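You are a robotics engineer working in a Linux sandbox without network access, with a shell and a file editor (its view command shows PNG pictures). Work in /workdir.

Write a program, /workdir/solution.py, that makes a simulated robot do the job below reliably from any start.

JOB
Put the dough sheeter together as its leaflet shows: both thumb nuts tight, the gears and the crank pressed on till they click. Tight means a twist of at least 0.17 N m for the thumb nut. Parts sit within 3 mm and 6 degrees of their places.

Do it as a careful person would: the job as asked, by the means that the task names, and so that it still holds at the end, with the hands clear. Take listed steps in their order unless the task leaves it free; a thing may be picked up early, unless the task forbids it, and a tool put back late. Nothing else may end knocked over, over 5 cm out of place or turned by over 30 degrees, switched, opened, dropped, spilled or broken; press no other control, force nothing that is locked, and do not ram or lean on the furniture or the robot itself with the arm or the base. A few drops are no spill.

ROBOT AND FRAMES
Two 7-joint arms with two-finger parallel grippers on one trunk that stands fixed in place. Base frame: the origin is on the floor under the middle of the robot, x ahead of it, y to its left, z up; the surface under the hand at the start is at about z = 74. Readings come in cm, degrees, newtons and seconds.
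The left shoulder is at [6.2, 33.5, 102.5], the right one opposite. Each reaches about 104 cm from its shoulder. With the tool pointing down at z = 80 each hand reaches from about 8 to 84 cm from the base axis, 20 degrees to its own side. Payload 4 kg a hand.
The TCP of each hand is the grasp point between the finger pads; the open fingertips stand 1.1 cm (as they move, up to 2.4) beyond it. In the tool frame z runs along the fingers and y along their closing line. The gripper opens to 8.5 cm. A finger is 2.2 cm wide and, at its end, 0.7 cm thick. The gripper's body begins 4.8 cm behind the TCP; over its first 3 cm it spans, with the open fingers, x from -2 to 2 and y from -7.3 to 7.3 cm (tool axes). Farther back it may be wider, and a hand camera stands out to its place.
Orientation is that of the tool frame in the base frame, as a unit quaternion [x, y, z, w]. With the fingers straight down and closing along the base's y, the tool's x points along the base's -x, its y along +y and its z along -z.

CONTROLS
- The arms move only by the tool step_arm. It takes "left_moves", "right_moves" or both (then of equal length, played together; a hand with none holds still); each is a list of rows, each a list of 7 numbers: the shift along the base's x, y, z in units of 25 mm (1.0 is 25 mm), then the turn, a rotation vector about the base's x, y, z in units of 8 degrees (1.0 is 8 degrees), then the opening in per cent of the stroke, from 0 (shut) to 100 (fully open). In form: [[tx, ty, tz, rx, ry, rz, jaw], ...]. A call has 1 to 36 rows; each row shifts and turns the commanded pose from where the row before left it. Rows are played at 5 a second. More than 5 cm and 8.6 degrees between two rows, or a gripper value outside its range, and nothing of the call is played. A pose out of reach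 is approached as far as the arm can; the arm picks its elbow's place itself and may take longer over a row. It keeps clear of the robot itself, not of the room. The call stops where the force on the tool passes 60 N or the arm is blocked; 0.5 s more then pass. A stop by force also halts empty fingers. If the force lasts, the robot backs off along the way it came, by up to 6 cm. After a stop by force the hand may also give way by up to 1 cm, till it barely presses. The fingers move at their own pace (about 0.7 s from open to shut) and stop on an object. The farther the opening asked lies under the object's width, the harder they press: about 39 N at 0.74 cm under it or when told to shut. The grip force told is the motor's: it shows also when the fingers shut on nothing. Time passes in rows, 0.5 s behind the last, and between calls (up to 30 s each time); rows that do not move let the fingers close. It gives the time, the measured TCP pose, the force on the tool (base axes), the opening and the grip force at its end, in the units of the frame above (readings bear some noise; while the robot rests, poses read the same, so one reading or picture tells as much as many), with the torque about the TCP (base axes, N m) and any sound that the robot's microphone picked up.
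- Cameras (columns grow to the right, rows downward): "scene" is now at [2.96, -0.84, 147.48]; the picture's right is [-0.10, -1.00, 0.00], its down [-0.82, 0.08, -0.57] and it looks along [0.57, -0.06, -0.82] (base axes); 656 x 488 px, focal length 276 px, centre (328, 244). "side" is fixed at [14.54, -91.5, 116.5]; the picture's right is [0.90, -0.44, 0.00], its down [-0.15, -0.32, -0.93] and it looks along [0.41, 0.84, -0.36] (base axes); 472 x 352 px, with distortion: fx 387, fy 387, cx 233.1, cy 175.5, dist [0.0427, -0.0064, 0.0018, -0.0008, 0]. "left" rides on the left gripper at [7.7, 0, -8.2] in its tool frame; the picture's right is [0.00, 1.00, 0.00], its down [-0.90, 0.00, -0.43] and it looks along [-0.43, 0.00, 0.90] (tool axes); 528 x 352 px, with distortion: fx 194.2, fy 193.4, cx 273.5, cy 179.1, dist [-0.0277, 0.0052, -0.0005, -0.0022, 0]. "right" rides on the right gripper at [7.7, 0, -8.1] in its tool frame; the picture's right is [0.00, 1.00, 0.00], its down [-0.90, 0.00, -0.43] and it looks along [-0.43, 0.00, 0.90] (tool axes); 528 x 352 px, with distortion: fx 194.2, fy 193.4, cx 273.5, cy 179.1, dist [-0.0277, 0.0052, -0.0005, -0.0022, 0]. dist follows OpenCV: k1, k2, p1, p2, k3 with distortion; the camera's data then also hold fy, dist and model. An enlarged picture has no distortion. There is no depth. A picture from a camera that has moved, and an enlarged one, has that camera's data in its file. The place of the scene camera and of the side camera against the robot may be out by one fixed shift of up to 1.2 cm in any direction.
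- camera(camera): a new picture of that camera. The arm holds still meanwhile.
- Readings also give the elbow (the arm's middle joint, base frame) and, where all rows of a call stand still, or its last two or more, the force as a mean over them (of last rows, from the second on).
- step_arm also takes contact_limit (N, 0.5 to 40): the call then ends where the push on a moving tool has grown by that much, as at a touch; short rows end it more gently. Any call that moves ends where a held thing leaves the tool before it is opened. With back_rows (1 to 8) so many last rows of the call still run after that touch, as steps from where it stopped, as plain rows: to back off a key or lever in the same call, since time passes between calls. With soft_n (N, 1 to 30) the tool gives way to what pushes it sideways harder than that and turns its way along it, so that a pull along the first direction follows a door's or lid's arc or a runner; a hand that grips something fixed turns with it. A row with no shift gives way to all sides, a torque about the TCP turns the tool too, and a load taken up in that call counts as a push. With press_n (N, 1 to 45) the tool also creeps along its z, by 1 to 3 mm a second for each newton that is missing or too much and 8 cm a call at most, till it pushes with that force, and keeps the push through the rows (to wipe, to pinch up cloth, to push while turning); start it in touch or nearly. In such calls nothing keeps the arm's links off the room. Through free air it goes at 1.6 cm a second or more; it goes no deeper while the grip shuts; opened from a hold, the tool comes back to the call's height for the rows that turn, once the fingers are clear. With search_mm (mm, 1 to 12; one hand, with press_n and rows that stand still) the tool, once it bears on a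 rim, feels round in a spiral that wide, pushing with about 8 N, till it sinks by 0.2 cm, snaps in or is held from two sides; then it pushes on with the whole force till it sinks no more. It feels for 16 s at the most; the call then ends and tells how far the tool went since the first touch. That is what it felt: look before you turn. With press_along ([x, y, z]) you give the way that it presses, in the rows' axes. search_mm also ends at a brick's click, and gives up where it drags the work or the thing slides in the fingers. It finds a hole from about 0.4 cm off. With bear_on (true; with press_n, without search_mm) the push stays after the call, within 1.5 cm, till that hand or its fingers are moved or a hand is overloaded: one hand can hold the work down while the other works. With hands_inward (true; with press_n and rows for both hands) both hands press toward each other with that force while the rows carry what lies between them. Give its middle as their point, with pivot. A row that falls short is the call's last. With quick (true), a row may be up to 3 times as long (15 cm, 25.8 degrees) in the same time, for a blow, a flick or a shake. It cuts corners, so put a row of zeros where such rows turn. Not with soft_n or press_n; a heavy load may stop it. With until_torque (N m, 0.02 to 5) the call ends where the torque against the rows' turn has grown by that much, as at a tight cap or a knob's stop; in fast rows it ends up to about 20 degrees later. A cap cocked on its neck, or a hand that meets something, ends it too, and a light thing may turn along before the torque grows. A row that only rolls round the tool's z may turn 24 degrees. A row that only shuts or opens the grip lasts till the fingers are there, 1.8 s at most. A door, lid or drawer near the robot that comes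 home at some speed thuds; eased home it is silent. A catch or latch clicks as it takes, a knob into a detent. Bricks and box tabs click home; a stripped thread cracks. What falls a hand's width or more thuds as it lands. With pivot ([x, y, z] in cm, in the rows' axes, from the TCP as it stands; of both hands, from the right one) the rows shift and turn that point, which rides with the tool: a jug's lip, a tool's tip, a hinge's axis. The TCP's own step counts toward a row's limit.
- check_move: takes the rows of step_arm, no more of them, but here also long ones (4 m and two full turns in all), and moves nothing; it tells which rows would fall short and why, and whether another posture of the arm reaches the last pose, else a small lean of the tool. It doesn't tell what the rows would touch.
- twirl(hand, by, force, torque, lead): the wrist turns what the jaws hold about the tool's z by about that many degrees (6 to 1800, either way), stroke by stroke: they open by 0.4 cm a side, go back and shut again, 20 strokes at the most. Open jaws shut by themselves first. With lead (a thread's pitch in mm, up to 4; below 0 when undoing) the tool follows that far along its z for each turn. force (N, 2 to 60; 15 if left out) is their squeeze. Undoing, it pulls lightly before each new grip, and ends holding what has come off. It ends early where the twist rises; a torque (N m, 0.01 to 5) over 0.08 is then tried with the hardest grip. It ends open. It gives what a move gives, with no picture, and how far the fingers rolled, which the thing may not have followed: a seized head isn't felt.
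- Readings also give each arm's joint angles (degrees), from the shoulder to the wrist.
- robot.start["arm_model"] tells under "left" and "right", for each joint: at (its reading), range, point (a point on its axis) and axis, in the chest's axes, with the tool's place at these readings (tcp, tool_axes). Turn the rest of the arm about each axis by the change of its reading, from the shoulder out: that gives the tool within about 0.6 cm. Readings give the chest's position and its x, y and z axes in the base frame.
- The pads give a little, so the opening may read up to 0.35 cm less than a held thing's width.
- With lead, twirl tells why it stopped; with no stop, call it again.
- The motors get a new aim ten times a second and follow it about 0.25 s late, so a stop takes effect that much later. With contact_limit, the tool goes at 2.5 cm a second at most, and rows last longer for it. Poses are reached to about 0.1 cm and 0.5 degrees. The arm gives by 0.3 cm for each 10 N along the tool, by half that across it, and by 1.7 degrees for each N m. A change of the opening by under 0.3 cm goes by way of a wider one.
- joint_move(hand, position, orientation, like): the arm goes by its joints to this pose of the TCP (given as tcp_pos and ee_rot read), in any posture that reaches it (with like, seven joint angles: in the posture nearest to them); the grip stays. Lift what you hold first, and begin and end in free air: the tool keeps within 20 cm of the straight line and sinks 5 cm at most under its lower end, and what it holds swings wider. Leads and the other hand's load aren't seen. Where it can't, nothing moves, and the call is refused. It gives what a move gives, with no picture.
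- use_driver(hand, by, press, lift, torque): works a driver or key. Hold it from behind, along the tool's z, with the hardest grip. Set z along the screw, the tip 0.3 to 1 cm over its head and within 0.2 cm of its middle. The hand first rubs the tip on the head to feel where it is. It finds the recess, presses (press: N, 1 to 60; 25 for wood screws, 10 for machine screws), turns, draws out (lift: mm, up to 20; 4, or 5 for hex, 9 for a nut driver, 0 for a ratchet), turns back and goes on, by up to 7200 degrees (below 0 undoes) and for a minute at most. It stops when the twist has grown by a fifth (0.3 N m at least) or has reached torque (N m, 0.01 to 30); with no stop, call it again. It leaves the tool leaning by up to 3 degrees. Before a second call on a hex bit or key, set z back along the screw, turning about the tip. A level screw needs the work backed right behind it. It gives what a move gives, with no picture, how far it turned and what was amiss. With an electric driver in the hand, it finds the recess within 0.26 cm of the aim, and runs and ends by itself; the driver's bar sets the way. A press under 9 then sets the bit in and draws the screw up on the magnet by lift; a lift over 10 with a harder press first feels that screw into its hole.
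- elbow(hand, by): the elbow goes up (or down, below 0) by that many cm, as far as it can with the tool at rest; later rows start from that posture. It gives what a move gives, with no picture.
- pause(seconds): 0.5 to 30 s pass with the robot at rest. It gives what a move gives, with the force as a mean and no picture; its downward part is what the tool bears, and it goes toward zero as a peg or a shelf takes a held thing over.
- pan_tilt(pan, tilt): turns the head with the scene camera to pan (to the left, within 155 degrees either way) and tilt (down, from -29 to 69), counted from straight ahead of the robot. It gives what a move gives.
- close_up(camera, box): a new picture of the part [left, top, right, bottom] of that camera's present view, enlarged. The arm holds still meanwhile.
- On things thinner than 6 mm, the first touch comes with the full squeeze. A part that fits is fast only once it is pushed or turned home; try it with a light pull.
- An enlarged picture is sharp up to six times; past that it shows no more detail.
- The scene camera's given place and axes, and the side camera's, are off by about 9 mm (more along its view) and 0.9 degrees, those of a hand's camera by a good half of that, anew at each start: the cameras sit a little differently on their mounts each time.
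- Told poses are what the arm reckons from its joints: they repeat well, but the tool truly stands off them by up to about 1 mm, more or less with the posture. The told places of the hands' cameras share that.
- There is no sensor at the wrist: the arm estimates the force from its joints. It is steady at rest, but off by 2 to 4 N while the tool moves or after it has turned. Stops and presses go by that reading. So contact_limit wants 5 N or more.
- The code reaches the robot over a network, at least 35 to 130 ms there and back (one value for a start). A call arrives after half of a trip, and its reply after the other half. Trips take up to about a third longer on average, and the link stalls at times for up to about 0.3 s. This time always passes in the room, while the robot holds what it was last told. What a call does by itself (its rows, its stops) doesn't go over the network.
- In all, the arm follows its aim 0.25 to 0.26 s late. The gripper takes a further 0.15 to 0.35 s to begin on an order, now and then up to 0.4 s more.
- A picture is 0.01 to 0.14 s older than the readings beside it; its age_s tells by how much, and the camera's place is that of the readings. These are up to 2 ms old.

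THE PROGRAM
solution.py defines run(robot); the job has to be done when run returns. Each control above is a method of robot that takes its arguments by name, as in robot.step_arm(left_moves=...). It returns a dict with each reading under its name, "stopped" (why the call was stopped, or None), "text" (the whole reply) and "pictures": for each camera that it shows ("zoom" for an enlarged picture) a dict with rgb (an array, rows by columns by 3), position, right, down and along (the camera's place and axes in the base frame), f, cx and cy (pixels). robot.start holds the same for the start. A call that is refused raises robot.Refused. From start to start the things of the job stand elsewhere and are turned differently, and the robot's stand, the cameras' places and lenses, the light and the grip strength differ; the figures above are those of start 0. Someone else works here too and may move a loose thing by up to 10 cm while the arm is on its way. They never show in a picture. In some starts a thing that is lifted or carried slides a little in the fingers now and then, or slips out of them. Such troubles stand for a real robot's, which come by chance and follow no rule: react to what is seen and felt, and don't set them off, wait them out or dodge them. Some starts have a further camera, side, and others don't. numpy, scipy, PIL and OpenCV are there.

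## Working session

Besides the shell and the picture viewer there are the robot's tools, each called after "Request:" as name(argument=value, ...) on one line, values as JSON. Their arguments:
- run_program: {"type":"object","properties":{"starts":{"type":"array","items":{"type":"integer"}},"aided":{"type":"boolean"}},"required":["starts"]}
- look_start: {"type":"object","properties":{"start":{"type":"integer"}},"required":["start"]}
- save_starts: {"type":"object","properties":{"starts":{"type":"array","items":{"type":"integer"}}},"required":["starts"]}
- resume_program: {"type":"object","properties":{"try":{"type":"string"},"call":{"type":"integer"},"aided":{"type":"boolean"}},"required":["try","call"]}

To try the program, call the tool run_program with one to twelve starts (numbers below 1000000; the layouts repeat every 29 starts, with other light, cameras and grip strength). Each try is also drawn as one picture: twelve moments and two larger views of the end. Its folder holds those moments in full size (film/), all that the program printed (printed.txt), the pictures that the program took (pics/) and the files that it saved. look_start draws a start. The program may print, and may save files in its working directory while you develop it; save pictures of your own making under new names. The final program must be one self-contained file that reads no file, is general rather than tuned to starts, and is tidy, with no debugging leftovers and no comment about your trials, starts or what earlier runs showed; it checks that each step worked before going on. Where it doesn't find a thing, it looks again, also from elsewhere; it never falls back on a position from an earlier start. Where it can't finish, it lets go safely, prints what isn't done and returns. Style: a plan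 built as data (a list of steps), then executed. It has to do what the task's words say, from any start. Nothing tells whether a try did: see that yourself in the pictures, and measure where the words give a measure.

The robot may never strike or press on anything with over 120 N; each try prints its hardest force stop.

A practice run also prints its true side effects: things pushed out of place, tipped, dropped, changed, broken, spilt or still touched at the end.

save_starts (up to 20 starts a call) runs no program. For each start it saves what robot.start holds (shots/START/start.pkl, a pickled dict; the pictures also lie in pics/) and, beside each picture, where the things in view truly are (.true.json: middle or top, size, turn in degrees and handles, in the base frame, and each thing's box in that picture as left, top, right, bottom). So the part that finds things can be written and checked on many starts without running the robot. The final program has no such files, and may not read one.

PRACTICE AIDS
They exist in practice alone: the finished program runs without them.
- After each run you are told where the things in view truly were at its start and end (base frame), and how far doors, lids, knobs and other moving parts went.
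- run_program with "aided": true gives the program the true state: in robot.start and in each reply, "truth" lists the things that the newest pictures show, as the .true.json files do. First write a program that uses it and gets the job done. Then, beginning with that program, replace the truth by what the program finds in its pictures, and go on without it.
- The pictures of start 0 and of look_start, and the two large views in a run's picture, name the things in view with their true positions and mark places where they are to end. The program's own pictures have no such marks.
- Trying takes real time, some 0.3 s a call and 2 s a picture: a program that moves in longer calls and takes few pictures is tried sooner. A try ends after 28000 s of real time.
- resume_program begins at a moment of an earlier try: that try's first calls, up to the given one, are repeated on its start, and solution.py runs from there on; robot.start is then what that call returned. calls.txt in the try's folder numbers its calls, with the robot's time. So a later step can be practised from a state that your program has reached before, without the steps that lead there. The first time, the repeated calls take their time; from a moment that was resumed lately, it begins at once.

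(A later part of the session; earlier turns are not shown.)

```bash
cd /workdir && wc -l src/*.py && cat src/00_head.py src/10_geom.py src/20_parts.py
```

```text
    18 src/00_head.py
   205 src/10_geom.py
   208 src/20_parts.py
   189 src/30_fit.py
   220 src/40_find.py
    85 src/50_arm.py
   218 src/60_route.py
   232 src/65_robot.py
   204 src/70_bench.py
   601 src/75_fitter.py
    55 src/80_plan.py
  2235 total
"""Put the dough sheeter together as its leaflet shows.

Lengths are in cm, angles in degrees; a pose is a 4 x 4 matrix. Every part is
described by a few convex solids. The same solids serve to find the part in a
picture (its edges are fitted to the picture's) and to keep the hands clear.
The job itself is the list PLAN near the end of the file.
"""
import contextlib
import functools
import itertools
import math
from dataclasses import dataclass, field, replace

import cv2
import numpy as np
from scipy.spatial import ConvexHull, KDTree
from scipy.spatial.transform import Rotation


# ---------------------------------------------------------------------------
# Poses and solids
# ---------------------------------------------------------------------------

X, Y, Z = np.eye(3)


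def unit(v):
    v = np.asarray(v, float)
    return v / np.maximum(np.linalg.norm(v, axis=-1, keepdims=True), 1e-12)


def pose(place=(0, 0, 0), axes=np.eye(3)):
    matrix = np.eye(4)
    matrix[:3, :3], matrix[:3, 3] = axes, place
    return matrix


def shift(x=0.0, y=0.0, z=0.0):
    return pose((x, y, z))


def turn(vector):
    """The pose that turns by a rotation vector."""
    return pose(axes=cv2.Rodrigues(np.radians(np.asarray(vector, float)))[0])


def turn_about(point, vector):
    return pose(point) @ turn(vector) @ pose(-np.asarray(point))


def turn_of(matrix):
    return np.degrees(Rotation.from_matrix(matrix[:3, :3]).as_rotvec())


def inverse(matrix):
    back = matrix[:3, :3].T
    return pose(-back @ matrix[:3, 3], back)


def apply(matrix, points):
    return np.asarray(points) @ matrix[:3, :3].T + matrix[:3, 3]


def nudge(six):
    """The pose of a shift (first three) and a rotation vector (last three)."""
    return pose(six[:3]) @ turn(six[3:])


def difference(a, b):
    """Shift and turn that lead from pose a to pose b, in the axes of a."""
    step = inverse(a) @ b
    return np.r_[step[:3, 3], turn_of(step)]


def distance(a, b):
    """How far apart two poses are, and by what angle."""
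    six = difference(a, b)
    return np.linalg.norm(six[:3]), np.linalg.norm(six[3:])


def heading(vector):
    return np.degrees(np.arctan2(vector[1], vector[0]))


def span(extent):
    return (-extent, extent) if np.isscalar(extent) else extent


def grid(xs, ys, zs):
    return np.array(list(itertools.product(xs, ys, zs)), float)


def box(x, y, z):
    """Corners of a box; each extent is (low, high) or a half width."""
    return grid(span(x), span(y), span(z))


def rounded(x, y, z, radius):
    """A box with rounded edges."""
    corners = box(x, y, z)
    outward = np.sign(corners - corners.mean(0)) * radius
    return np.vstack([corners + outward * (unit(way) - 1) for way in box(*[(0, 1)] * 3)[1:]])


def prism(axis, extent, outline):
    """A convex outline drawn out along an axis (0, 1 or 2)."""
    outline = np.array(outline, float)
    return np.vstack([np.insert(outline, axis, end, axis=1) for end in span(extent)])


def lathe(axis, centre, profile, sides=24):
    """A turned solid; the profile lists (place along the axis, radius)."""
    angles = np.arange(sides) * 2 * np.pi / sides
    circle = np.c_[np.cos(angles), np.sin(angles)]
    return np.vstack([np.insert(circle * r + centre, axis, at, axis=1) for at, r in profile])


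def rim(axis, centre, at, radius, way=1):
    """The mouth of a round hole, and the way it opens."""
    return lathe(axis, centre, [(at, radius)], 16), np.eye(3)[axis] * way


def mirrored(axis, solids):
    flip = np.where(np.arange(3) == axis, -1, 1)
    return list(solids) + [solid * flip for solid in solids]


def both_sides(outline):
    return list(outline) + [(-u, v) for u, v in outline]


class Shape:
    """Convex solids with points sampled along their edges.

    rims are the mouths of holes, as (ring of points, the way the hole opens).
    bulk are solids that hide and block, but whose edges are not looked for.
    """

    def __init__(self, solids, rims=(), bulk=(), spacing=0.25):
        self.solids = list(solids) + list(bulk)
        self.vertices = np.vstack(self.solids)
        hulls = [ConvexHull(solid) for solid in self.solids]
        self.planes = [np.unique(hull.equations.round(5), axis=0) for hull in hulls]
        self.low = np.array([solid.min(0) for solid in self.solids])
        self.high = np.array([solid.max(0) for solid in self.solids])
        self.corners = box(*zip(self.low.min(0), self.high.max(0)))
        self.middle = self.corners.mean(0)
        self.radius = np.linalg.norm(self.corners[0] - self.middle)
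        edges = [edge for hull in hulls[:len(solids)] for edge in self.hull_edges(hull)]
        for ring, normal in rims:
            edges += [(a, b, normal, normal, True) for a, b in zip(ring, np.roll(ring, 1, 0))]
        rows = []
        for a, b, one, other, sharp in edges:
            count = max(1, round(np.linalg.norm(b - a) / spacing))
            piece = (b - a) / count
            rows += [np.r_[a + (k + 0.5) * piece, piece, one, other, sharp] for k in range(count)]
        rows = np.array(rows).reshape(-1, 13)
        rows = rows[self.shows(rows[:, :3], unit(rows[:, 3:6]), rows[:, 6:9], rows[:, 12] > 0)]
        self.points, self.pieces = rows[:, :3], rows[:, 3:6]
        self.feelers = np.vstack([self.vertices, self.points[np.unique(
            np.floor(self.points / 0.45), axis=0, return_index=True)[1]]])
        self.faces, self.sharp = (rows[:, 6:9], rows[:, 9:12]), rows[:, 12] > 0

    @staticmethod
    def hull_edges(hull):
        for face, neighbours in enumerate(hull.neighbors):
            for corner, other in enumerate(neighbours):
                normals = hull.equations[[face, other], :3]
                bend = normals[0] @ normals[1]
                if face < other and bend < 0.9999:
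                    a, b = hull.points[np.delete(hull.simplices[face], corner)]
                    yield a, b, normals[0], normals[1], bend < 0.6

    def shows(self, points, along, normal, sharp):
        """Tell real edges from those buried in a neighbouring solid or flush with it."""
        angles = np.radians(np.arange(7.5, 360, 15))
        across = np.cross(along, normal)
        around = np.array([points + 0.02 * (np.cos(a) * normal + np.sin(a) * across)
                           for a in angles])
        filled = (self.clearance(around.reshape(-1, 3), 0.1) < 0).reshape(len(angles), -1).sum(0)
        touched = sum((points @ p[:, :3].T + p[:, 3]).max(1) < 0.01 for p in self.planes)
        return (touched < 2) | ((filled < 22) & (abs(filled - 12) > 2) & sharp)

    def clearance(self, points, cap):
        """How far each point is outside (below zero: inside), up to cap."""
        def within(places, low, high):
            return np.flatnonzero(((places > low[:, None] - cap) & (places < high[:, None] + cap)).all(0))

        gaps, points = np.full(len(points), float(cap)), np.ascontiguousarray(points.T)
        near = within(points, self.corners[0], self.corners[-1])
        if len(near):
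            points = points.take(near, 1)
            around = ((self.low - cap < points.max(1)) & (self.high + cap > points.min(1))).all(1)
            for k in np.flatnonzero(around):
                close, planes = within(points, self.low[k], self.high[k]), self.planes[k]
                outside = (planes[:, :3] @ points.take(close, 1) + planes[:, 3:]).max(0)
                gaps[near[close]] = np.minimum(gaps[near[close]], outside)
        return gaps

    def hides(self, eye, points, margin):
        """Which points are hidden from the eye by the solids, grown by margin."""
        hidden = np.zeros(len(points), bool)
        rays = points - eye
        lengths = np.linalg.norm(rays, axis=1)
        centres = (self.low + self.high) / 2 - eye
        radii = np.linalg.norm(self.high - self.low, axis=1) / 2 + 2 * abs(margin)
        ahead = (rays / lengths[:, None]) @ centres.T
        near = ((centres ** 2).sum(1) - ahead ** 2 < radii ** 2) & (ahead - radii < lengths[:, None])
        for k in np.flatnonzero(near.any(0)):
            which, planes = np.flatnonzero(near[:, k] & ~hidden), self.planes[k]
            rate = planes[:, :3] @ rays[which].T + 1e-12
            crossing = -(planes[:, :3] @ eye + planes[:, 3] - margin)[:, None] / rate
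            enters = np.where(rate < 0, crossing, 0).max(0, initial=0)
            leaves = np.where(rate > 0, crossing, 1).min(0, initial=1)
            hidden[which] = enters < leaves
        return hidden

    def edges_seen(self, eye):
        """Indices of the edge points that show from the eye."""
        one, other = (((eye - self.points) * normal).sum(1) > 0 for normal in self.faces)
        which = np.flatnonzero((one != other) | (one & self.sharp))
        return which[~self.hides(eye, self.points[which], -0.015)]



# ---------------------------------------------------------------------------
# The things on the table
# ---------------------------------------------------------------------------
# A part's axes are those of the frame once it is fitted: x along the rollers
# toward the gears, z up.

TABLE = 74.0


@dataclass
class Grip:
    """Where the pads may take a part: about a point, closing along an axis."""
    point: tuple
    axis: np.ndarray
    width: float
    depths: tuple           # how far the fingertips may go past the point, best first
    cost: float = 0.0


@dataclass(eq=False)
class Kind:
    name: str
    shape: Shape
    colour: str = None
    painted: int = None     # so many of the first solids have that colour (None: all)
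    count: int = 1
    ups: tuple = (Z,)       # which of its directions may point up when it lies still
    symmetries: tuple = (np.eye(4),)
    grips: tuple = ()
    racked: float = 0.0     # how high its rack holds it
    phases: tuple = (np.eye(4),)    # turns that change its look, but not how it lies
    swing: float = 360      # within what angle it may be turned on the table
    tip: Shape = None       # what tells its one end from the other
    slant: float = 0.0      # how far a camera has to look along its x to see that
    plain: float = 0.33     # how well it fits a close view at the least


@dataclass(eq=False)
class Thing:
    kind: Kind
    pose: np.ndarray
    seat: np.ndarray = None     # its pose in the frame, once it is fitted
    way: np.ndarray = None      # the way to draw it out, if it sticks short of its seat
    studied: bool = False       # it has just been seen from close by

    @property
    def middle(self):
        return apply(self.pose, self.kind.shape.middle)

    @property
    def loose(self):
        """Whether it is a part that still has to be fitted."""
        return bool(self.kind.grips) and self.seat is None


def about(axis, count):
    return [turn(axis * 360 * k / count) for k in range(count)]


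def frame_shape():
    def cheek(outline):
        return prism(0, (9.2, 10.4), outline)

    def flank(z):
        return np.interp(z, (1.45, 14.6), (6.1, 4.0)), z

    prong = [cheek([(0.45, 6.5), flank(6.5), flank(6.8), (0.75, 6.8)]),
             cheek([(0.75, 6.8), flank(6.8), flank(8.2), (0.92, 8.2), (0.75, 7.8)]),
             cheek([(1.25, 8.2), flank(8.2), flank(14.6), (1.425, 14.6), (1.25, 14.2)]),
             box((4.72, 9.2), (3.32, 4.89), (7.86, 8.58)),
             box((4.72, 6.48), (4.89, 8.78), (7.86, 8.58))]
    end = mirrored(1, prong) + [cheek(both_sides([flank(1.45), flank(6.5)])),
                                box((8.2, 8.38), 1.3, (1.45, 2.2))]
    base = [rounded((-11.2, 13.6), 6.2, (0, 1.45), 0.25), box((10.6, 13.39), 3.26, (1.45, 4.0)),
            box((10.6, 10.75), 3.09, (4.0, 4.92)), box((13.21, 13.39), 3.09, (4.0, 4.92)),
            *mirrored(1, [box(8.38, (1.3, 1.46), (1.45, 2.2)),
                          box((10.6, 13.39), (3.09, 3.26), (4.0, 4.92))])]
    pins = [lathe(2, (9.8, -2.7), [(14.6, 0.39), (15.48, 0.39), (15.72, 0.25)], 16),
            lathe(2, (9.8, 2.7), [(14.6, 0.39), (17.9, 0.39)], 16),
            *mirrored(1, [lathe(2, (5.6, 6), [(8.58, 0.293), (9.4, 0.293), (9.62, 0.15)], 16)])]
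    return Shape(mirrored(0, end) + base + mirrored(0, pins), spacing=0.4)


def roller_kind(name, colour, seat, collar=(), stub=()):
    body = [lathe(0, (0, 0), [(-8.7, 1.9), (-8.6, 2), (8.6, 2), (8.7, 1.9)]),
            lathe(0, (0, 0), [(-10.8, 0.6), (-10.7, 0.7), (11.1, 0.7)], 16), *collar]
    tip = [lathe(0, (0, 0), [(11.1, seat), (12.33, seat), (12.43, seat - 0.1)], 16), *stub]
    return Kind(name, Shape(body + tip), colour, 1, symmetries=about(X, 36), racked=0.5, tip=Shape(tip, bulk=body),
                grips=[Grip((x, 0, 0), Y, 4.0, (1.4, 0.9), abs(x)) for x in (0.2, 2, -2)])


def gear_kind(name, colour, bore):
    """The face whose bore is chamfered goes onto the shaft first."""
    tooth = prism(0, 0.6, both_sides([(0.2, 1.98), (0.105, 2.22)]))
    solids = [lathe(0, (0, 0), [(-0.6, 2), (0.6, 2)], 40)] + [apply(way, tooth) for way in about(X, 20)]
    rims = [rim(0, (0, 0), 0.6, bore), rim(0, (0, 0), -0.6, bore + 0.15, -1)]
    return Kind(name, Shape(solids, rims), colour, ups=(Z, X, -X), symmetries=about(X, 20), racked=0.3,
                phases=about(X, 120)[:6], tip=Shape([], rims, solids), slant=0.3,
                grips=[Grip((x, 0, 0), Y, 4.44, (0.8, 0.5), cost)
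                       for x, cost in ((0.45, 0), (0.7, 1), (0, 0.3), (-0.45, 0.3))])


FRAME = Kind("frame", frame_shape(), "cream", 32)
SCRAPER = Kind(
    "scraper",
    Shape([prism(0, 8, both_sides([(1.1, 0), (1.1, 0.82), (0.38, 1.12)])),
           prism(0, 8, both_sides([(0.38, 1.12), (0.38, 2.95), (0.08, 3.6)]))]),
    "green", ups=(Z, (0, 0.947, -0.32)), symmetries=about(Z, 2),
    grips=[Grip((x, 0, 2.2), Y, 0.76, (0.75, 0.35), x / 3) for x in (0, 2, 4)]
    + [Grip((x, 0.85, 0.53), Z, 1.1, (0.33,), 4) for x in (3.5, -3.5)])
STEEL_ROLLER = roller_kind("steel roller", None, 0.6, [lathe(0, (0, 0), [(-9.13, 0.94), (9.13, 0.94)], 16)],
                           [lathe(0, (0, 0), [(12.43, 0.4), (14.8, 0.4), (14.9, 0.3)], 16)])
BLUE_ROLLER = roller_kind("blue roller", "blue", 0.5)
BLOCK = Kind(
    "bearing block",
    Shape([box(1, 1.2, (0, 2.56))] + mirrored(1, [
        prism(0, 1, [(0.45, 2.56), (1.2, 2.56), (1.2, 2.87), (0.74, 2.87)]),
        prism(0, 1, [(0.74, 2.87), (1.2, 2.87), (1.2, 3.67), (0.92, 3.67), (0.74, 3.33)]),
        *mirrored(0, [box((0.645, 1), (1.2, 1.6), (0, 3.67))])])),
    "yellow", count=2, ups=(Z, X, Y, -Z), symmetries=about(Z, 2),
    grips=[Grip((0, 0, 2.2), X, 2.0, (0.8, 0.4)), Grip((0, 0, 1.8), Y, 3.2, (0.8, 0.4, 0), 2)])
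SHELF = Kind(
    "feed shelf",
    Shape([box(7.955, 3.47, (0, 0.257))]
          + mirrored(0, [prism(0, (7.955, 8.18), both_sides([(3.47, 0), (3.47, 1.23), (2.73, 2)]))]),
          [rim(2, (x, 0), z, 0.39, way) for x in (5.6, -5.6) for z, way in ((0.257, 1), (0, -1))]),
    count=2, ups=(Z, -Z), symmetries=about(Z, 2),
    grips=[Grip((8.07, y, 1.2), X, 0.23, (0.7, 0.35, 0), abs(y)) for y in (0, 0.6, -0.6, 1.2, -1.2)]
    + [Grip((1, 0, 0.13), Y, 6.94, (1,), 6)])
CAP = Kind(
    "bearing cap",
    Shape([box(1, 3.6, (2.36, 3)), box(0.57, 1.16, (0, 2.36)), box(0.97, 0.95, (3, 4.38))],
          [rim(2, (0, y), z, 0.46, way) for y in (2.7, -2.7) for z, way in ((3, 1), (2.36, -1))]),
    "red", count=2, ups=(Z, (0, 0.695, 0.719), X, -Z, (0, 0.48, -0.88)), symmetries=about(Z, 2), racked=0.6,
    grips=[Grip((0, 0, 3.2), X, 2.0, (0.75, 0.35)), Grip((0, 0, 2.68), Y, 7.2, (0.6, 0.1, -0.2), 2),
           Grip((0, 0, 3.95), Y, 1.9, (0.7, 0), 3)])
TIE_BAR = Kind(
    "tie bar",
    Shape([rounded(4.5, 0.88, (0.3, 2.25), 0.42), box(10.87, 0.98, (0, 0.78))],
          [rim(2, (x, 0), z, 0.46, way) for x in (9.8, -9.8) for z, way in ((0.78, 1), (0, -1))]),
    "black", 1, ups=(Z, Y, -Z), symmetries=about(Z, 2),
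    grips=[Grip((x, 0, 1.4), Y, 1.76, (0.45, 0.15), x / 2) for x in (0, 2.5)]
    + [Grip((3.4, 0, 1.125), Z, 2.25, (0.6,), 4), Grip((4, 0, 0.4), Y, 1.96, (0.7,), 4)])
NUT = Kind(
    "thumb nut",
    Shape([lathe(2, (0, 0), [(0.51, 1.1), (0.61, 1.2), (1.82, 1.2), (1.92, 1.1)]),
           lathe(2, (0, 0), [(0, 0.77), (0.51, 0.77)], 16)],
          [rim(2, (0, 0), 1.92, 0.43), rim(2, (0, 0), 0, 0.43, -1)]),
    "black", 1, count=2, ups=(Z, X, -Z), symmetries=about(Z, 24), plain=0.45,
    grips=[Grip((0, 0, 1.3), Y, 2.4, (0.4,)), Grip((0, 0, 0.85), Y, 2.4, (0.1,), 3)])
BRASS_GEAR = gear_kind("brass gear", "yellow", 0.63)
BLACK_GEAR = gear_kind("black gear", "black", 0.53)
GUARD = Kind(
    "gear guard",
    Shape([box((0.69, 0.94), 2.88, (3.9, 10.1)), box(0.94, 2.88, (10.1, 10.34)),
           rounded(0.49, 1.5, (10.11, 12.39), 0.28),
           *mirrored(1, [box((-0.94, 0.69), (2.63, 2.88), (0, 10.1)),
                         box((0.69, 0.94), (0.56, 2.88), (0, 3.9))])]),
    "red", ups=(Z, X, -X, Y),
    grips=[Grip((0.4, 0, 11.4), Y, 3.0, (0.8, 0.4)), Grip((0, 0, 11.4), X, 0.98, (0.8, 0.4), 0.5),
           Grip((0, 0, 8.5), Y, 5.76, (0.6, 0, -0.3), 2),
           *[Grip((-0.2, y, z), Y, 0.25, (0.6, 0.2), 4) for y in (2.755, -2.755) for z in (4, 7)]])
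CRANK = Kind(
    "crank",
    Shape([lathe(0, (5, 0), [(2.13, 0.58), (2.65, 1), (5.38, 1), (5.65, 0.89), (5.76, 0.62)]),
           lathe(0, (0, 0), [(0, 1), (1.67, 1)]),
           prism(0, (1.67, 2.13), [(y, side * z) for side in (1, -1) for y, z in
                                   ((-0.57, 0.76), (-0.17, 0.92), (4.85, 0.92), (5.77, 0.5))])],
          [rim(0, (0, 0), 0, 0.6, -1)]),
    "black", 1, ups=(Z, -Z),
    grips=[Grip((4.1, 5, 0), Y, 2.0, (0.65, 0.3)), Grip((1.9, 2.5, 0), X, 0.46, (0.7, 0.4, 0), 3)])

LEAFLET = Kind(
    "leaflet",
    Shape([apply(shift(z=0.53) @ turn(30 * Y), box((0, 0.2), 21, (0, 30)))],
          bulk=[box((0.5, 16), 21, (0, 0.5))], spacing=0.6), "cream", swing=90)
BOX_LID = Kind("box lid", Shape([box(8.6, 9.9, (0, 4.8))], bulk=[box(0.5, 4.2, (4.8, 8.2))], spacing=0.5),
               "teal", symmetries=about(Z, 2))
DIVIDERS = Kind(
    "divider rack",
    Shape([box((x - 0.2, x + 0.2), y, (0.5, 3)) for x, y in ((-4.5, 9.2), (-1.5, 9.2), (1.5, 7.5), (4.5, 7.5))],
          bulk=[box(6.3, 6.5, (0, 1.5))], spacing=0.5), "yellow")
ROLLER_RACK = Kind(
    "roller rack",
    Shape([box(5.5, 0.78, (0, 0.5))] + mirrored(0, [
        prism(0, (5.5, 7), both_sides([(3.4, 0), (1.75, 1.4)])),
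        *mirrored(1, [prism(0, (5.5, 7), [(3.6, 0), (6.2, 0), (6.2, 1.4), (5.25, 1.4)])])])),
    "yellow", symmetries=about(Z, 2))
CAP_RACK = Kind("cap rack", Shape([box(1.5, 4.26, (0, 0.6))] + mirrored(0, [box((1.5, 3.26), 4.26, (0, 2.94))])),
                "yellow", symmetries=about(Z, 2))
GEAR_RACK = Kind(
    "gear rack",
    Shape([box(3.8, (-8.1, 6.93), (0, 0.34)),
           *[box(2, (y - 0.2, y + 0.2), (0.34, 1.5)) for y in (-0.85, 0.85, 3.95, 5.65)],
           *[box(3.2, (y, y + 0.17), (0.34, 1.2)) for y in (-6.6, -4.37)],
           *mirrored(0, [box((3.03, 3.2), (-6.43, -4.37), (0.34, 1.2))])]), "yellow")

# Where one thing lies from another while the parts are in their racks.
IN_GEAR_RACK = [shift(0.1, y, 2.52) @ turn(-90 * Z) for y in (0, 4.8)]
HOMES = {(BLACK_GEAR, GEAR_RACK): IN_GEAR_RACK, (BRASS_GEAR, GEAR_RACK): IN_GEAR_RACK,
         (STEEL_ROLLER, BLUE_ROLLER): [shift(y=y) @ way for y in (7, -7) for way in about(Z, 2)],
         (ROLLER_RACK, BLUE_ROLLER): [shift(0, y, -2.5) for y in (3.5, -3.5)]}

# In the order in which they are looked for: what is found explains its part of the picture.
KINDS = [LEAFLET, BOX_LID, BLUE_ROLLER, STEEL_ROLLER, GUARD, DIVIDERS, GEAR_RACK, CAP_RACK,
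         ROLLER_RACK, SCRAPER, SHELF, TIE_BAR, CAP, CRANK, BLACK_GEAR, BRASS_GEAR, BLOCK, NUT]
```

```bash
cd /workdir && cat src/50_arm.py src/60_route.py src/65_robot.py
```

```text
# ---------------------------------------------------------------------------
# The robot's build
# ---------------------------------------------------------------------------

HANDS = ("left", "right")
OTHER = dict(zip(HANDS, HANDS[::-1]))
STROKE = 8.5
DOWN = turn(180 * Y)
CAMERA_MOUNT = shift(7.7, 0, -8.1) @ turn(-25.5 * Y) @ turn(90 * Z)

# The left arm; the right one is its mirror image.
SHOULDER = np.array([6.0, 33.0, 102.5])
UPPER_ARM, FOREARM, WRIST = 42.08, 31.45, 30.95
JOINT_RANGE = np.array([(-150, 150), (-60, 110), (-90, 90), (14, 142), (-160, 160), (-113, 113), (-168, 168)])
MIRROR = {"left": np.eye(4), "right": np.diag([1.0, -1, 1, 1])}


def fingertip(opening):
    """How far the fingertips stand beyond the TCP."""
    return math.sqrt(5.75 ** 2 - (opening / 2 - 0.57) ** 2) - 3.3


def finger_solids(opening):
    y, z = opening / 2, fingertip(opening)
    knee, high = 6.4 + 0.14 * opening, -5.9 + 0.27 * opening
    return mirrored(1, [
        box(1.1, (y, y + 0.7), (z - 3.75, z)),
        box(0.7, (y + 0.7, y + 1.3), (z - 3.75, z - 0.6)),
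        prism(0, 1.5, [(y + 0.7, z - 3), (y + 1.5, z - 3), (y + 3.2, z - 4.3), (y + 3.2, z - 5.6), (y, z - 5.6)]),
        prism(0, 1.6, [(y + 1, z - 5.6), (y + 3.1, z - 5.2), (knee, high), (knee - 0.4, -9.5), (3, -10)]),
        prism(0, 2.05, [(y + 0.2, z - 3.8), (y + 1.5, z - 3.8), (2.4, -8), (0.6, -8)])])


@functools.cache
def fingers_shape(opening):
    return Shape([], bulk=finger_solids(opening))


@functools.cache
def hand_shape(opening):
    """The gripper with its camera and the wrist, in the tool's frame."""
    return Shape(finger_solids(opening) + [
        box(2, 3.9, (-8, -4.8)), lathe(2, (0, 0), [(-7.6, 3.4), (-9.5, 4.1), (-15, 4.1)], 12),
        box((-5.8, -3), 2.2, (-12.3, -8)), box((3, 10.2), 1.7, (-12, -7.7)), box((0, 8.3), 5.2, (-17.5, -13.7)),
        lathe(2, (0, 0), [(-15, 4.9), (-36, 4.9)], 12)], spacing=0.4)


def joints_for(hand, tools):
    """Joint angles, with the elbow up, for an array of tool poses."""
    tools = MIRROR[hand] @ np.asarray(tools) @ MIRROR[hand]
    x, y, z = np.moveaxis(tools[..., :3, 3] - WRIST * tools[..., :3, 2] - SHOULDER, -1, 0)
    out, swing = np.hypot(x, y), np.arctan2(y, x)
    bend = np.arccos(np.clip((out ** 2 + z ** 2 - UPPER_ARM ** 2 - FOREARM ** 2)
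                             / (2 * UPPER_ARM * FOREARM), -1, 1))
    lean = np.arctan2(out, z) - np.arctan2(FOREARM * np.sin(bend), UPPER_ARM + FOREARM * np.cos(bend))
    forearm = Rotation.from_euler("ZY", np.c_[swing.ravel(), (lean + bend).ravel()]).inv()
    rest = forearm.as_matrix().reshape(*x.shape, 3, 3) @ tools[..., :3, :3]
    way = np.where(rest[..., 0, 2] < -0.5 * abs(rest[..., 1, 2]), -1, 1)
    return np.degrees(np.stack([
        -swing, lean, 0 * x, bend, np.arctan2(way * rest[..., 1, 2], way * rest[..., 0, 2]),
        way * np.arccos(np.clip(rest[..., 2, 2], -1, 1)),
        np.arctan2(-way * rest[..., 2, 1], way * rest[..., 2, 0])], axis=-1))


def arm_at(hand, joints):
    """The elbow's place and the tool's pose at these joint angles."""
    a, b, c, d, e, f, g = joints
    elbow = pose(SHOULDER) @ turn(-a * Z) @ turn(b * Y) @ shift(z=UPPER_ARM) @ turn(c * Z)
    tool = (elbow @ turn(d * Y) @ shift(z=FOREARM) @ turn(e * Z) @ turn(f * Y)
            @ shift(z=WRIST) @ turn((g + 180) * Z))
    return (MIRROR[hand] @ elbow)[:3, 3], MIRROR[hand] @ tool @ MIRROR[hand]


def leeway(hand, tools):
    """How many degrees the tightest joint has left; below zero the pose is out of reach."""
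    joints = joints_for(hand, tools)
    return np.minimum(joints - JOINT_RANGE[:, 0], JOINT_RANGE[:, 1] - joints).min(-1)


def followable(hand, path):
    """Whether the arm can go along these poses without taking another posture."""
    jumps = abs(np.diff(joints_for(hand, path), axis=0))
    return leeway(hand, path).min() > 0 and jumps.max(initial=0) < 40


# ---------------------------------------------------------------------------
# Planning how to carry a part
# ---------------------------------------------------------------------------

CLEAR_HEIGHT = TABLE + 20.5
STAND_OFF = 8
LEAST_GAP = 0.12
STEEPEST_TILT = 62
BLOCKER_COST = 20


@dataclass
class Grasp:
    pose: np.ndarray        # of the tool, in the part's frame
    width: float
    cost: float


@dataclass
class Berth:
    """Where a part is taken from or brought to: equivalent poses, and the straight way out."""
    poses: list
    way: np.ndarray = field(default_factory=lambda: 3 * Z)
    seated: bool = False    # the part is meant to touch the machine on that way
    costs: np.ndarray = 0.0
    aside: np.ndarray = None    # a step sideways after that way, past what overhangs the seat


@dataclass
class Visit:
    """How a hand calls at a berth. Both paths lead from the berth up into free air."""
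    cost: float
    pose: np.ndarray = None
    opening: float = 0.0
    empty: list = None
    loaded: list = None
    blockers: list = field(default_factory=list)


@dataclass
class Route:
    cost: float
    hand: str
    grasp: Grasp
    visits: list
    second: Grasp = None    # by which the other hand is to take the part over

    @property
    def blockers(self):
        return [thing for visit in self.visits for thing in visit.blockers]


def gap(shape, path, thing, cap=1.0):
    """The least distance, up to cap, between a thing and a shape that goes along a path."""
    other = thing.kind.shape
    path = inverse(thing.pose) @ np.asarray(path).reshape(-1, 4, 4)
    axes, places = path[:, :3, :3], path[:, None, :3, 3]
    near = shape.clearance(((other.middle - places) @ axes)[:, 0], other.radius + 2 * cap) < other.radius + cap
    if not near.any():
        return cap
    axes, places = axes[near], places[near]
    return min(other.clearance((shape.feelers @ axes.swapaxes(1, 2) + places).reshape(-1, 3), cap).min(),
               shape.clearance(((other.feelers - places) @ axes).reshape(-1, 3), cap).min())


def lowest(shape, where):
    return (shape.vertices @ where[2, :3]).min() + where[2, 3]


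def between(start, end, stride=2.0, angle=8.0):
    """Poses on the straight way from start (left out) to end."""
    length, turned = distance(start, end)
    count = max(1, math.ceil(length / stride), math.ceil(turned / angle))
    return [start @ nudge(difference(start, end) * k / count) for k in range(1, count + 1)]


def beyond(path, length):
    """The part of a path that lies at least so far from its first pose."""
    return [where for where in path if distance(path[0], where)[0] > length - 0.01]


def nearest(poses, where):
    return min(poses, key=lambda other: sum(distance(other, where)))


@functools.cache
def grasps(kind):
    found = []
    for grip, pitch in itertools.product(kind.grips, range(-180, 180, 15)):
        level = turn(90 * np.cross(Y, grip.axis)) @ DOWN
        for rank, depth in enumerate(grip.depths):
            tool = pose(grip.point) @ turn(pitch * grip.axis) @ level @ shift(z=depth - fingertip(grip.width))
            if gap(hand_shape(grip.width + 0.1), tool @ shift(z=0.08), Thing(kind, np.eye(4))) > 0.02:
                found += [Grasp(tool @ flip, grip.width, grip.cost + 0.8 * rank) for flip in about(Z, 2)]
    return found


def climb(hand, tool, load=None):
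    """Poses that lead up into free air, leaning outward where the arm's reach asks for it."""
    path = []
    while (min(lowest(fingers_shape(2), tool), lowest(load[0], tool @ load[1]) if load else math.inf)
           < CLEAR_HEIGHT):
        tool = shift(z=2) @ tool
        outward = unit((tool[:3, 3] - apply(MIRROR[hand], SHOULDER)) * [1, 1, 0])
        for _ in range(5):
            if leeway(hand, tool) < 1:
                tool = turn_about(tool[:3, 3], 2 * np.cross(outward, Z)) @ tool
        path.append(tool)
    return path


def strain(hand, tools):
    """The cost of holding the tool so: it rises with tilt, and near the joints' ends."""
    tilt = np.degrees(np.arccos(np.clip(-tools[..., 2, 2], -1, 1)))
    spare, roll = leeway(hand, tools), joints_for(hand, tools)[..., 6]
    cost = (tilt / 22) ** 2 + np.maximum(1 - spare / 20, 0) ** 2 + abs(roll) / 500
    return np.where((spare > 0) & (tilt < STEEPEST_TILT), cost, np.inf)


def visit(hand, kind, grasp, where, berth, things):
    """Work out the paths to and from one pose of a berth, and what they cost."""
    tool, load, failed = where @ grasp.pose, (kind.shape, inverse(grasp.pose)), Visit(math.inf)
    openings = [round(min(grasp.width + extra, STROKE), 1) for extra in (1.5, 0.7)]
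    if lowest(hand_shape(openings[1]), tool) < TABLE + 0.15:
        return failed
    things = sorted(things, key=lambda thing: np.linalg.norm(thing.middle - tool[:3, 3]) - thing.kind.shape.radius)
    if any(not thing.loose and gap(hand_shape(openings[1]), tool, thing) < LEAST_GAP for thing in things):
        return failed
    room = [min(gap(hand_shape(opening), tool, thing) for thing in things) for opening in openings]
    opening = openings[int(room[0] < min(0.5, room[1] - 0.1))]
    empty = [tool] + between(tool, tool @ shift(z=-STAND_OFF), 1.4)
    empty += climb(hand, empty[-1])
    if not followable(hand, empty):
        return failed
    best, ways = failed, [[berth.way]]
    if berth.seated:
        ways.append([berth.way, berth.way + berth.aside])
    elif tool[2, 2] > -0.95:
        ways.append([4 * Z - 8 * tool[:3, 2]])
    for rank, way in enumerate(ways):
        loaded = [tool]
        for offset in way:
            loaded += between(loaded[-1], pose(offset) @ tool, 1.4)
        loaded += climb(hand, loaded[-1], load)
        if not followable(hand, loaded):
            continue
        carried = np.array(loaded) @ load[1]
        leaning = carried[abs(carried[:, :3, :3] - where[:3, :3]).max((1, 2)) > 1e-3]
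        result, least = Visit(0.0, where, opening, empty, loaded), 1.0
        for thing in things:
            space = gap(hand_shape(opening), empty + loaded[1:], thing)
            if berth.seated and thing.seat is not None:
                hits = gap(kind.shape, leaning, thing) < 0.3 or (
                    gap(kind.shape, where, thing) > 0.5 and gap(kind.shape, carried, thing) < 0)
            else:
                hits = gap(kind.shape, carried[0 if berth.seated else 1:], thing) < (0.3 if berth.seated else -0.1)
            if space >= LEAST_GAP and not hits:
                least = min(least, space)
            elif thing.loose:
                result.blockers.append(thing)
            else:
                break
        else:
            result.cost = 4 * (1 - least) ** 2 + BLOCKER_COST * len(result.blockers) + rank
            best = min(best, result, key=lambda option: option.cost)
            if not result.blockers:
                break
    return best


def best_route(kind, berths, things, hand_costs, choices=None, shunned=()):
    """The cheapest grasp that serves at all the berths, or None; tool poses that are shunned cost more."""
    options, choices = [], choices or grasps(kind)
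    tools = [np.array(berth.poses) @ np.array([grasp.pose for grasp in choices])[:, None] for berth in berths]
    extras = [berth.costs + sum(3 * (abs(poses - tool)[..., 2:] < (0.15, 0.5)).all((-1, -2)) for tool in shunned)
              for berth, poses in zip(berths, tools)]
    for hand, hand_cost in hand_costs.items():
        strains = [strain(hand, poses) + extra for poses, extra in zip(tools, extras)]
        options += [(hand_cost + grasp.cost + sum(row.min() for row in rows), hand, grasp, rows)
                    for grasp, *rows in zip(choices, *strains)]
    best, limit = None, math.inf
    for cost, hand, grasp, rows in sorted(options, key=lambda option: option[0]):
        if cost >= limit:
            break
        visits = []
        for berth, row in zip(berths, rows):
            cost -= row.min()
            chosen = Visit(limit - cost)
            for k in np.argsort(row):
                if row[k] >= chosen.cost - 0.3:
                    break
                option = visit(hand, kind, grasp, berth.poses[k], berth, things)
                option.cost += row[k]
                chosen = min(chosen, option, key=lambda entry: entry.cost)
            if chosen.pose is None:
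                break
            cost += chosen.cost
            visits.append(chosen)
        else:
            best, limit = Route(cost, hand, grasp, visits), cost - 0.3
    return best


def meeting(place, holds):
    """The pose in which both hands can hold a part at once, each by its grasp, or None."""
    left, right = (holds[hand].pose for hand in HANDS)
    one, other = left[:3, 2], right[:3, 2]
    if not -0.97 < one @ other < 0.5:
        return None
    where = pose(place, Rotation.align_vectors([-Z, Y], unit([one + other, other - one]))[0].as_matrix())
    ways = {hand: [where @ grasp.pose @ shift(z=-back) for back in range(0, 13, 3)] for hand, grasp in holds.items()}
    shapes = [hand_shape(round(min(holds[hand].width + 2, STROKE), 1)) for hand in HANDS]
    if all(followable(hand, way) for hand, way in ways.items()) and gap(
            shapes[0], left, Thing(Kind("hand", shapes[1]), right), 2.5) >= 2.5:
        return where
    return None


# ---------------------------------------------------------------------------
# Working the robot
# ---------------------------------------------------------------------------

class Setback(Exception):
    """Something did not go as planned; the step may be tried again."""


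class Missing(Setback):
    """A part is not where it was taken to be."""

    def __init__(self, thing, how):
        super().__init__(f"the {thing.kind.name} {how}")
        self.thing = thing


class Link:
    """The robot's controls, with its latest readings."""

    def __init__(self, robot):
        self.robot, self.readings = robot, dict(robot.start)
        self.lenses, self.sounds = robot.start["pictures"], []

    def call(self, control, **arguments):
        try:
            reply = getattr(self.robot, control)(**arguments)
        except self.robot.Refused as refusal:
            raise Setback(f"{control} was refused: {refusal}") from refusal
        self.readings.update(reply)
        self.sounds += [reply["heard"]] if reply.get("heard") else []
        return reply

    def picture(self, camera, points, focal):
        """A picture of points (in the camera's frame), joined from enlargements at least that sharp."""
        lens = self.lenses[camera]
        size, centre = np.array(lens["rgb"].shape[1::-1]), np.array([lens["cx"], lens["cy"]])
        pixels = np.clip(points[:, :2] / np.maximum(points[:, 2:], 1) * lens["f"] + centre, 0, size)
        middle, extent = (pixels.min(0) + pixels.max(0)) / 2, np.maximum(np.ptp(pixels, axis=0), size / 6)
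        counts = np.ceil(extent / size * focal / lens["f"]).astype(int)
        stride = size * (extent / counts / size).max()
        half = np.minimum(stride + 3, size) / 2
        reach = np.minimum(counts * stride, size) / 2 - stride / 2
        middle = np.clip(middle, reach + stride / 2, size - reach - stride / 2)
        tiles = []
        for place in itertools.product(*map(np.linspace, middle - reach, middle + reach, counts)):
            place = np.clip(place, half, size - half)
            reply = self.call("close_up", camera=camera, box=np.r_[place - half, place + half].tolist())
            tiles.append(reply["pictures"]["zoom"])
        return joined(tiles)


def joined(tiles):
    """One picture made of enlargements that were taken from the same place."""
    focal = tiles[0]["f"]
    corners = np.array([(np.array([(0, 0), tile["rgb"].shape[1::-1]]) - [tile["cx"], tile["cy"]])
                        * focal / tile["f"] for tile in tiles])
    low, whole = corners[:, 0].min(0), None
    size = np.round(corners[:, 1].max(0) - low).astype(int).tolist()
    for tile, (corner, _) in zip(tiles, corners):
        scale = focal / tile["f"]
        whole = cv2.warpAffine(tile["rgb"], np.c_[scale * np.eye(2), corner - low + (scale - 1) / 2], size, whole,
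                               borderMode=cv2.BORDER_REPLICATE if whole is None else cv2.BORDER_TRANSPARENT)
    return dict(tiles[-1], rgb=whole, f=focal, cx=-low[0], cy=-low[1])


def told_pose(picture):
    axes = np.c_[picture["right"], picture["down"], picture["along"]]
    return pose(picture["position"], Rotation.from_matrix(axes).as_matrix())


class Head:
    def __init__(self, link):
        self.link, self.mount = link, Belief(np.eye(4), (0.9, 0.9, 1.3, 0.5, 0.5, 0.5))

    def look(self, points):
        self.link.call("pan_tilt", pan=0, tilt=60)
        camera = told_pose(self.link.call("camera", camera="scene")["pictures"]["scene"])
        picture = self.link.picture("scene", apply(inverse(camera), points), 1300)
        return View(picture, Belief(told_pose(picture)), self.mount)

    def align(self, view, seeming, true):
        """Find how the camera sits, from where the frame seems to stand and where it does."""
        self.mount.pose = inverse(view.carrier.pose) @ pose((true - seeming)[:3, 3]) @ view.pose
        share = fit([Sighting(view, FRAME.shape, [Belief(true)])], [self.mount], (0.6, 0.4, 0.25, 0.12))
        if share < LEAST_MERIT or max(distance(self.mount.prior, self.mount.pose)) > 6:
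            self.mount.pose = self.mount.prior
            raise Setback("the head and the hands do not see the frame in the same place")


class Hand:
    """One arm with its gripper and its camera."""

    def __init__(self, link, name):
        self.link, self.name = link, name
        self.aim, self.opening, self.way_out = self.tool, STROKE, []
        self.mount = Belief(CAMERA_MOUNT, (0.5,) * 6)
        self.rest = MIRROR[name] @ shift(30, 60, 105) @ turn(-90 * Z) @ DOWN @ MIRROR[name]
        self.held = self.grasp = self.hold = None     # the thing, how it was taken, and its pose in the tool
        self.tries = 0                                # how often it has been offered to its seat

    def reading(self, name):
        return np.array(self.link.readings[f"{self.name}_{name}"], float)

    @property
    def tool(self):
        return pose(self.reading("tcp_pos"), Rotation.from_quat(self.reading("ee_rot")).as_matrix())

    @property
    def joints(self):
        return self.reading("joint angles")

    @property
    def width(self):
        return round(float(self.reading("grip_width")), 2)

    def check_hold(self, reply):
        if self.held and (self.width < 0.1 or "left the tool" in (reply["stopped"] or "")):
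            thing, self.held = self.held, None
            thing.pose = self.tool @ self.hold
            raise Missing(thing, "slipped out of the fingers")

    def follow(self, path, stride=4.0, angle=8.0, **options):
        """Go straight from pose to pose; gives the reply of the last call."""
        poses = [self.aim]
        for goal in path:
            poses += between(poses[-1], goal, stride, angle)
        for first in range(0, len(poses) - 1, 36):
            pairs = list(itertools.pairwise(poses[first:first + 37]))
            rows = [np.r_[(b - a)[:3, 3] / 2.5, turn_of(b @ inverse(a)) / 8, 100 * self.opening / STROKE].tolist()
                    for a, b in pairs]
            reply = self.link.call("step_arm", **{f"{self.name}_moves": rows}, **options)
            self.aim = pairs[-1][1]
            if "press_n" in options or "measured" in (reply["stopped"] or ""):
                self.aim = self.tool
            elif reply["stopped"]:
                on_the_way = [where for a, b in pairs for where in between(a, b, 0.03)]
                self.aim = min(on_the_way, key=lambda where: np.linalg.norm(where[:3, 3] - self.reading("tcp_pos")))
            self.check_hold(reply)
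            if reply["stopped"]:
                break
        return reply

    def go(self, path, **options):
        """Follow a path that has to be free."""
        stopped = self.follow(path, **options)["stopped"]
        length, angle = distance(self.tool, path[-1])
        if stopped or length > 0.7 or angle > 3:
            self.aim = self.tool
            raise Setback(f"the {self.name} hand fell short: {stopped}")

    def set_jaws(self, opening):
        self.opening = opening
        self.follow([self.aim])

    def take(self, thing, grasp, goal):
        """Shut the fingers on a thing, with the tool about at the goal that the grasp asks for."""
        (x, _, z), opening = difference(self.tool, goal)[:3], self.opening
        self.set_jaws(0)
        if not max(grasp.width - 0.45, 0.1) < self.width < grasp.width + 0.25:
            self.set_jaws(opening)
            raise Missing(thing, "is not between the fingers")
        self.held, self.grasp, self.hold, self.tries = thing, grasp, shift(x, 0, z) @ inverse(grasp.pose), 0

    def sweep(self, stations):
        """The tool's poses while the joints go from station to station."""
        return np.array([arm_at(self.name, joints)[1] for a, b in itertools.pairwise(stations)
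                         for joints in np.linspace(a, b, 3 + int(abs(b - a).max() / 6))])

    def keeps_clear(self, tools, things):
        """Whether the hand and its load come no nearer to the things on the way than at its ends."""
        bodies = [(hand_shape(STROKE), tools)]
        if self.held:
            bodies.append((self.held.kind.shape, tools @ self.hold))
        return all(gap(shape, path, thing, 1.5) > gap(shape, path[[0, -1]], thing, 1.5) - 0.2
                   for shape, path in bodies for thing in things)

    def travel(self, goal, things):
        """Go by the joints through free air, in an arc over the things if need be."""
        self.withdraw()
        start, end = self.joints, joints_for(self.name, goal)
        things = [thing for thing in things if thing is not self.held]
        up = -np.eye(7)[1]
        detours = ([], [(start + end) / 2 + 12 * up], [start + 12 * up, end + 12 * up],
                   [start + 28 * up, end + 28 * up])
        detour = next((stops for stops in detours if self.keeps_clear(self.sweep([start, *stops, end]), things)), None)
        if detour is None:
            raise Setback(f"the {self.name} hand has no free way")
        for where, joints in [(arm_at(self.name, stop)[1], stop) for stop in detour] + [(goal, end)]:
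            self.swing_to(where, joints)

    def swing_to(self, goal, joints):
        try:
            reply = self.link.call("joint_move", hand=self.name, position=goal[:3, 3].tolist(), like=joints.tolist(),
                                   orientation=Rotation.from_matrix(goal[:3, :3]).as_quat().tolist())
        except Setback:
            return self.go([*self.sweep([self.joints, joints])[1:-1], goal], stride=2.5)
        self.aim = self.tool if reply["stopped"] else goal
        self.check_hold(reply)
        if reply["stopped"]:
            raise Setback(f"the {self.name} hand was stopped: {reply['stopped']}")

    def way_up(self, tool):
        return [shift(z=2.5) @ tool, *climb(self.name, shift(z=2.5) @ tool)]

    def withdraw(self):
        """Go up into free air, by what is left of the planned way out."""
        path, self.way_out = self.way_out, []
        if path:
            nearest = np.argmin([distance(self.aim, where)[0] for where in path])
            self.follow(path[min(nearest + 1, len(path) - 1):])

    def look(self, points, focal=190):
        picture = self.link.picture(self.name, apply(inverse(self.tool @ self.mount.pose), points), focal)
        tool = pose(self.tool[:3, 3], (told_pose(picture) @ inverse(CAMERA_MOUNT))[:3, :3])
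        view = View(picture, Belief(tool), self.mount)
        view.screens = [(fingers_shape(round(self.width, 1)), tool, 0.04)]
        return view

    def viewpoints(self, target, things):
        """Free poses from which the camera looks down at a point, the handiest first."""
        away = (CLEAR_HEIGHT + 12 - target[2])
        tools = np.array([
            pose(target) @ turn(bearing * Z) @ turn(slant * Y) @ shift(z=away / math.cos(math.radians(slant)))
            @ turn((yaw - bearing) * Z) @ turn(15 * Y) @ DOWN @ pose(-CAMERA_MOUNT[:3, 3])
            for slant, bearing in [(0, 0), *itertools.product((20, 40), range(0, 360, 45))]
            for yaw in range(0, 360, 30)])
        costs = strain(self.name, tools) + np.linalg.norm(tools[:, :3, 3] - target, axis=1) / 5
        costs += abs(joints_for(self.name, tools) - self.joints).max(1) / 150
        return (tools[k] for k in np.argsort(costs) if np.isfinite(costs[k])
                and all(gap(hand_shape(STROKE), tools[k], thing, 2.0) >= 2 for thing in things))
```

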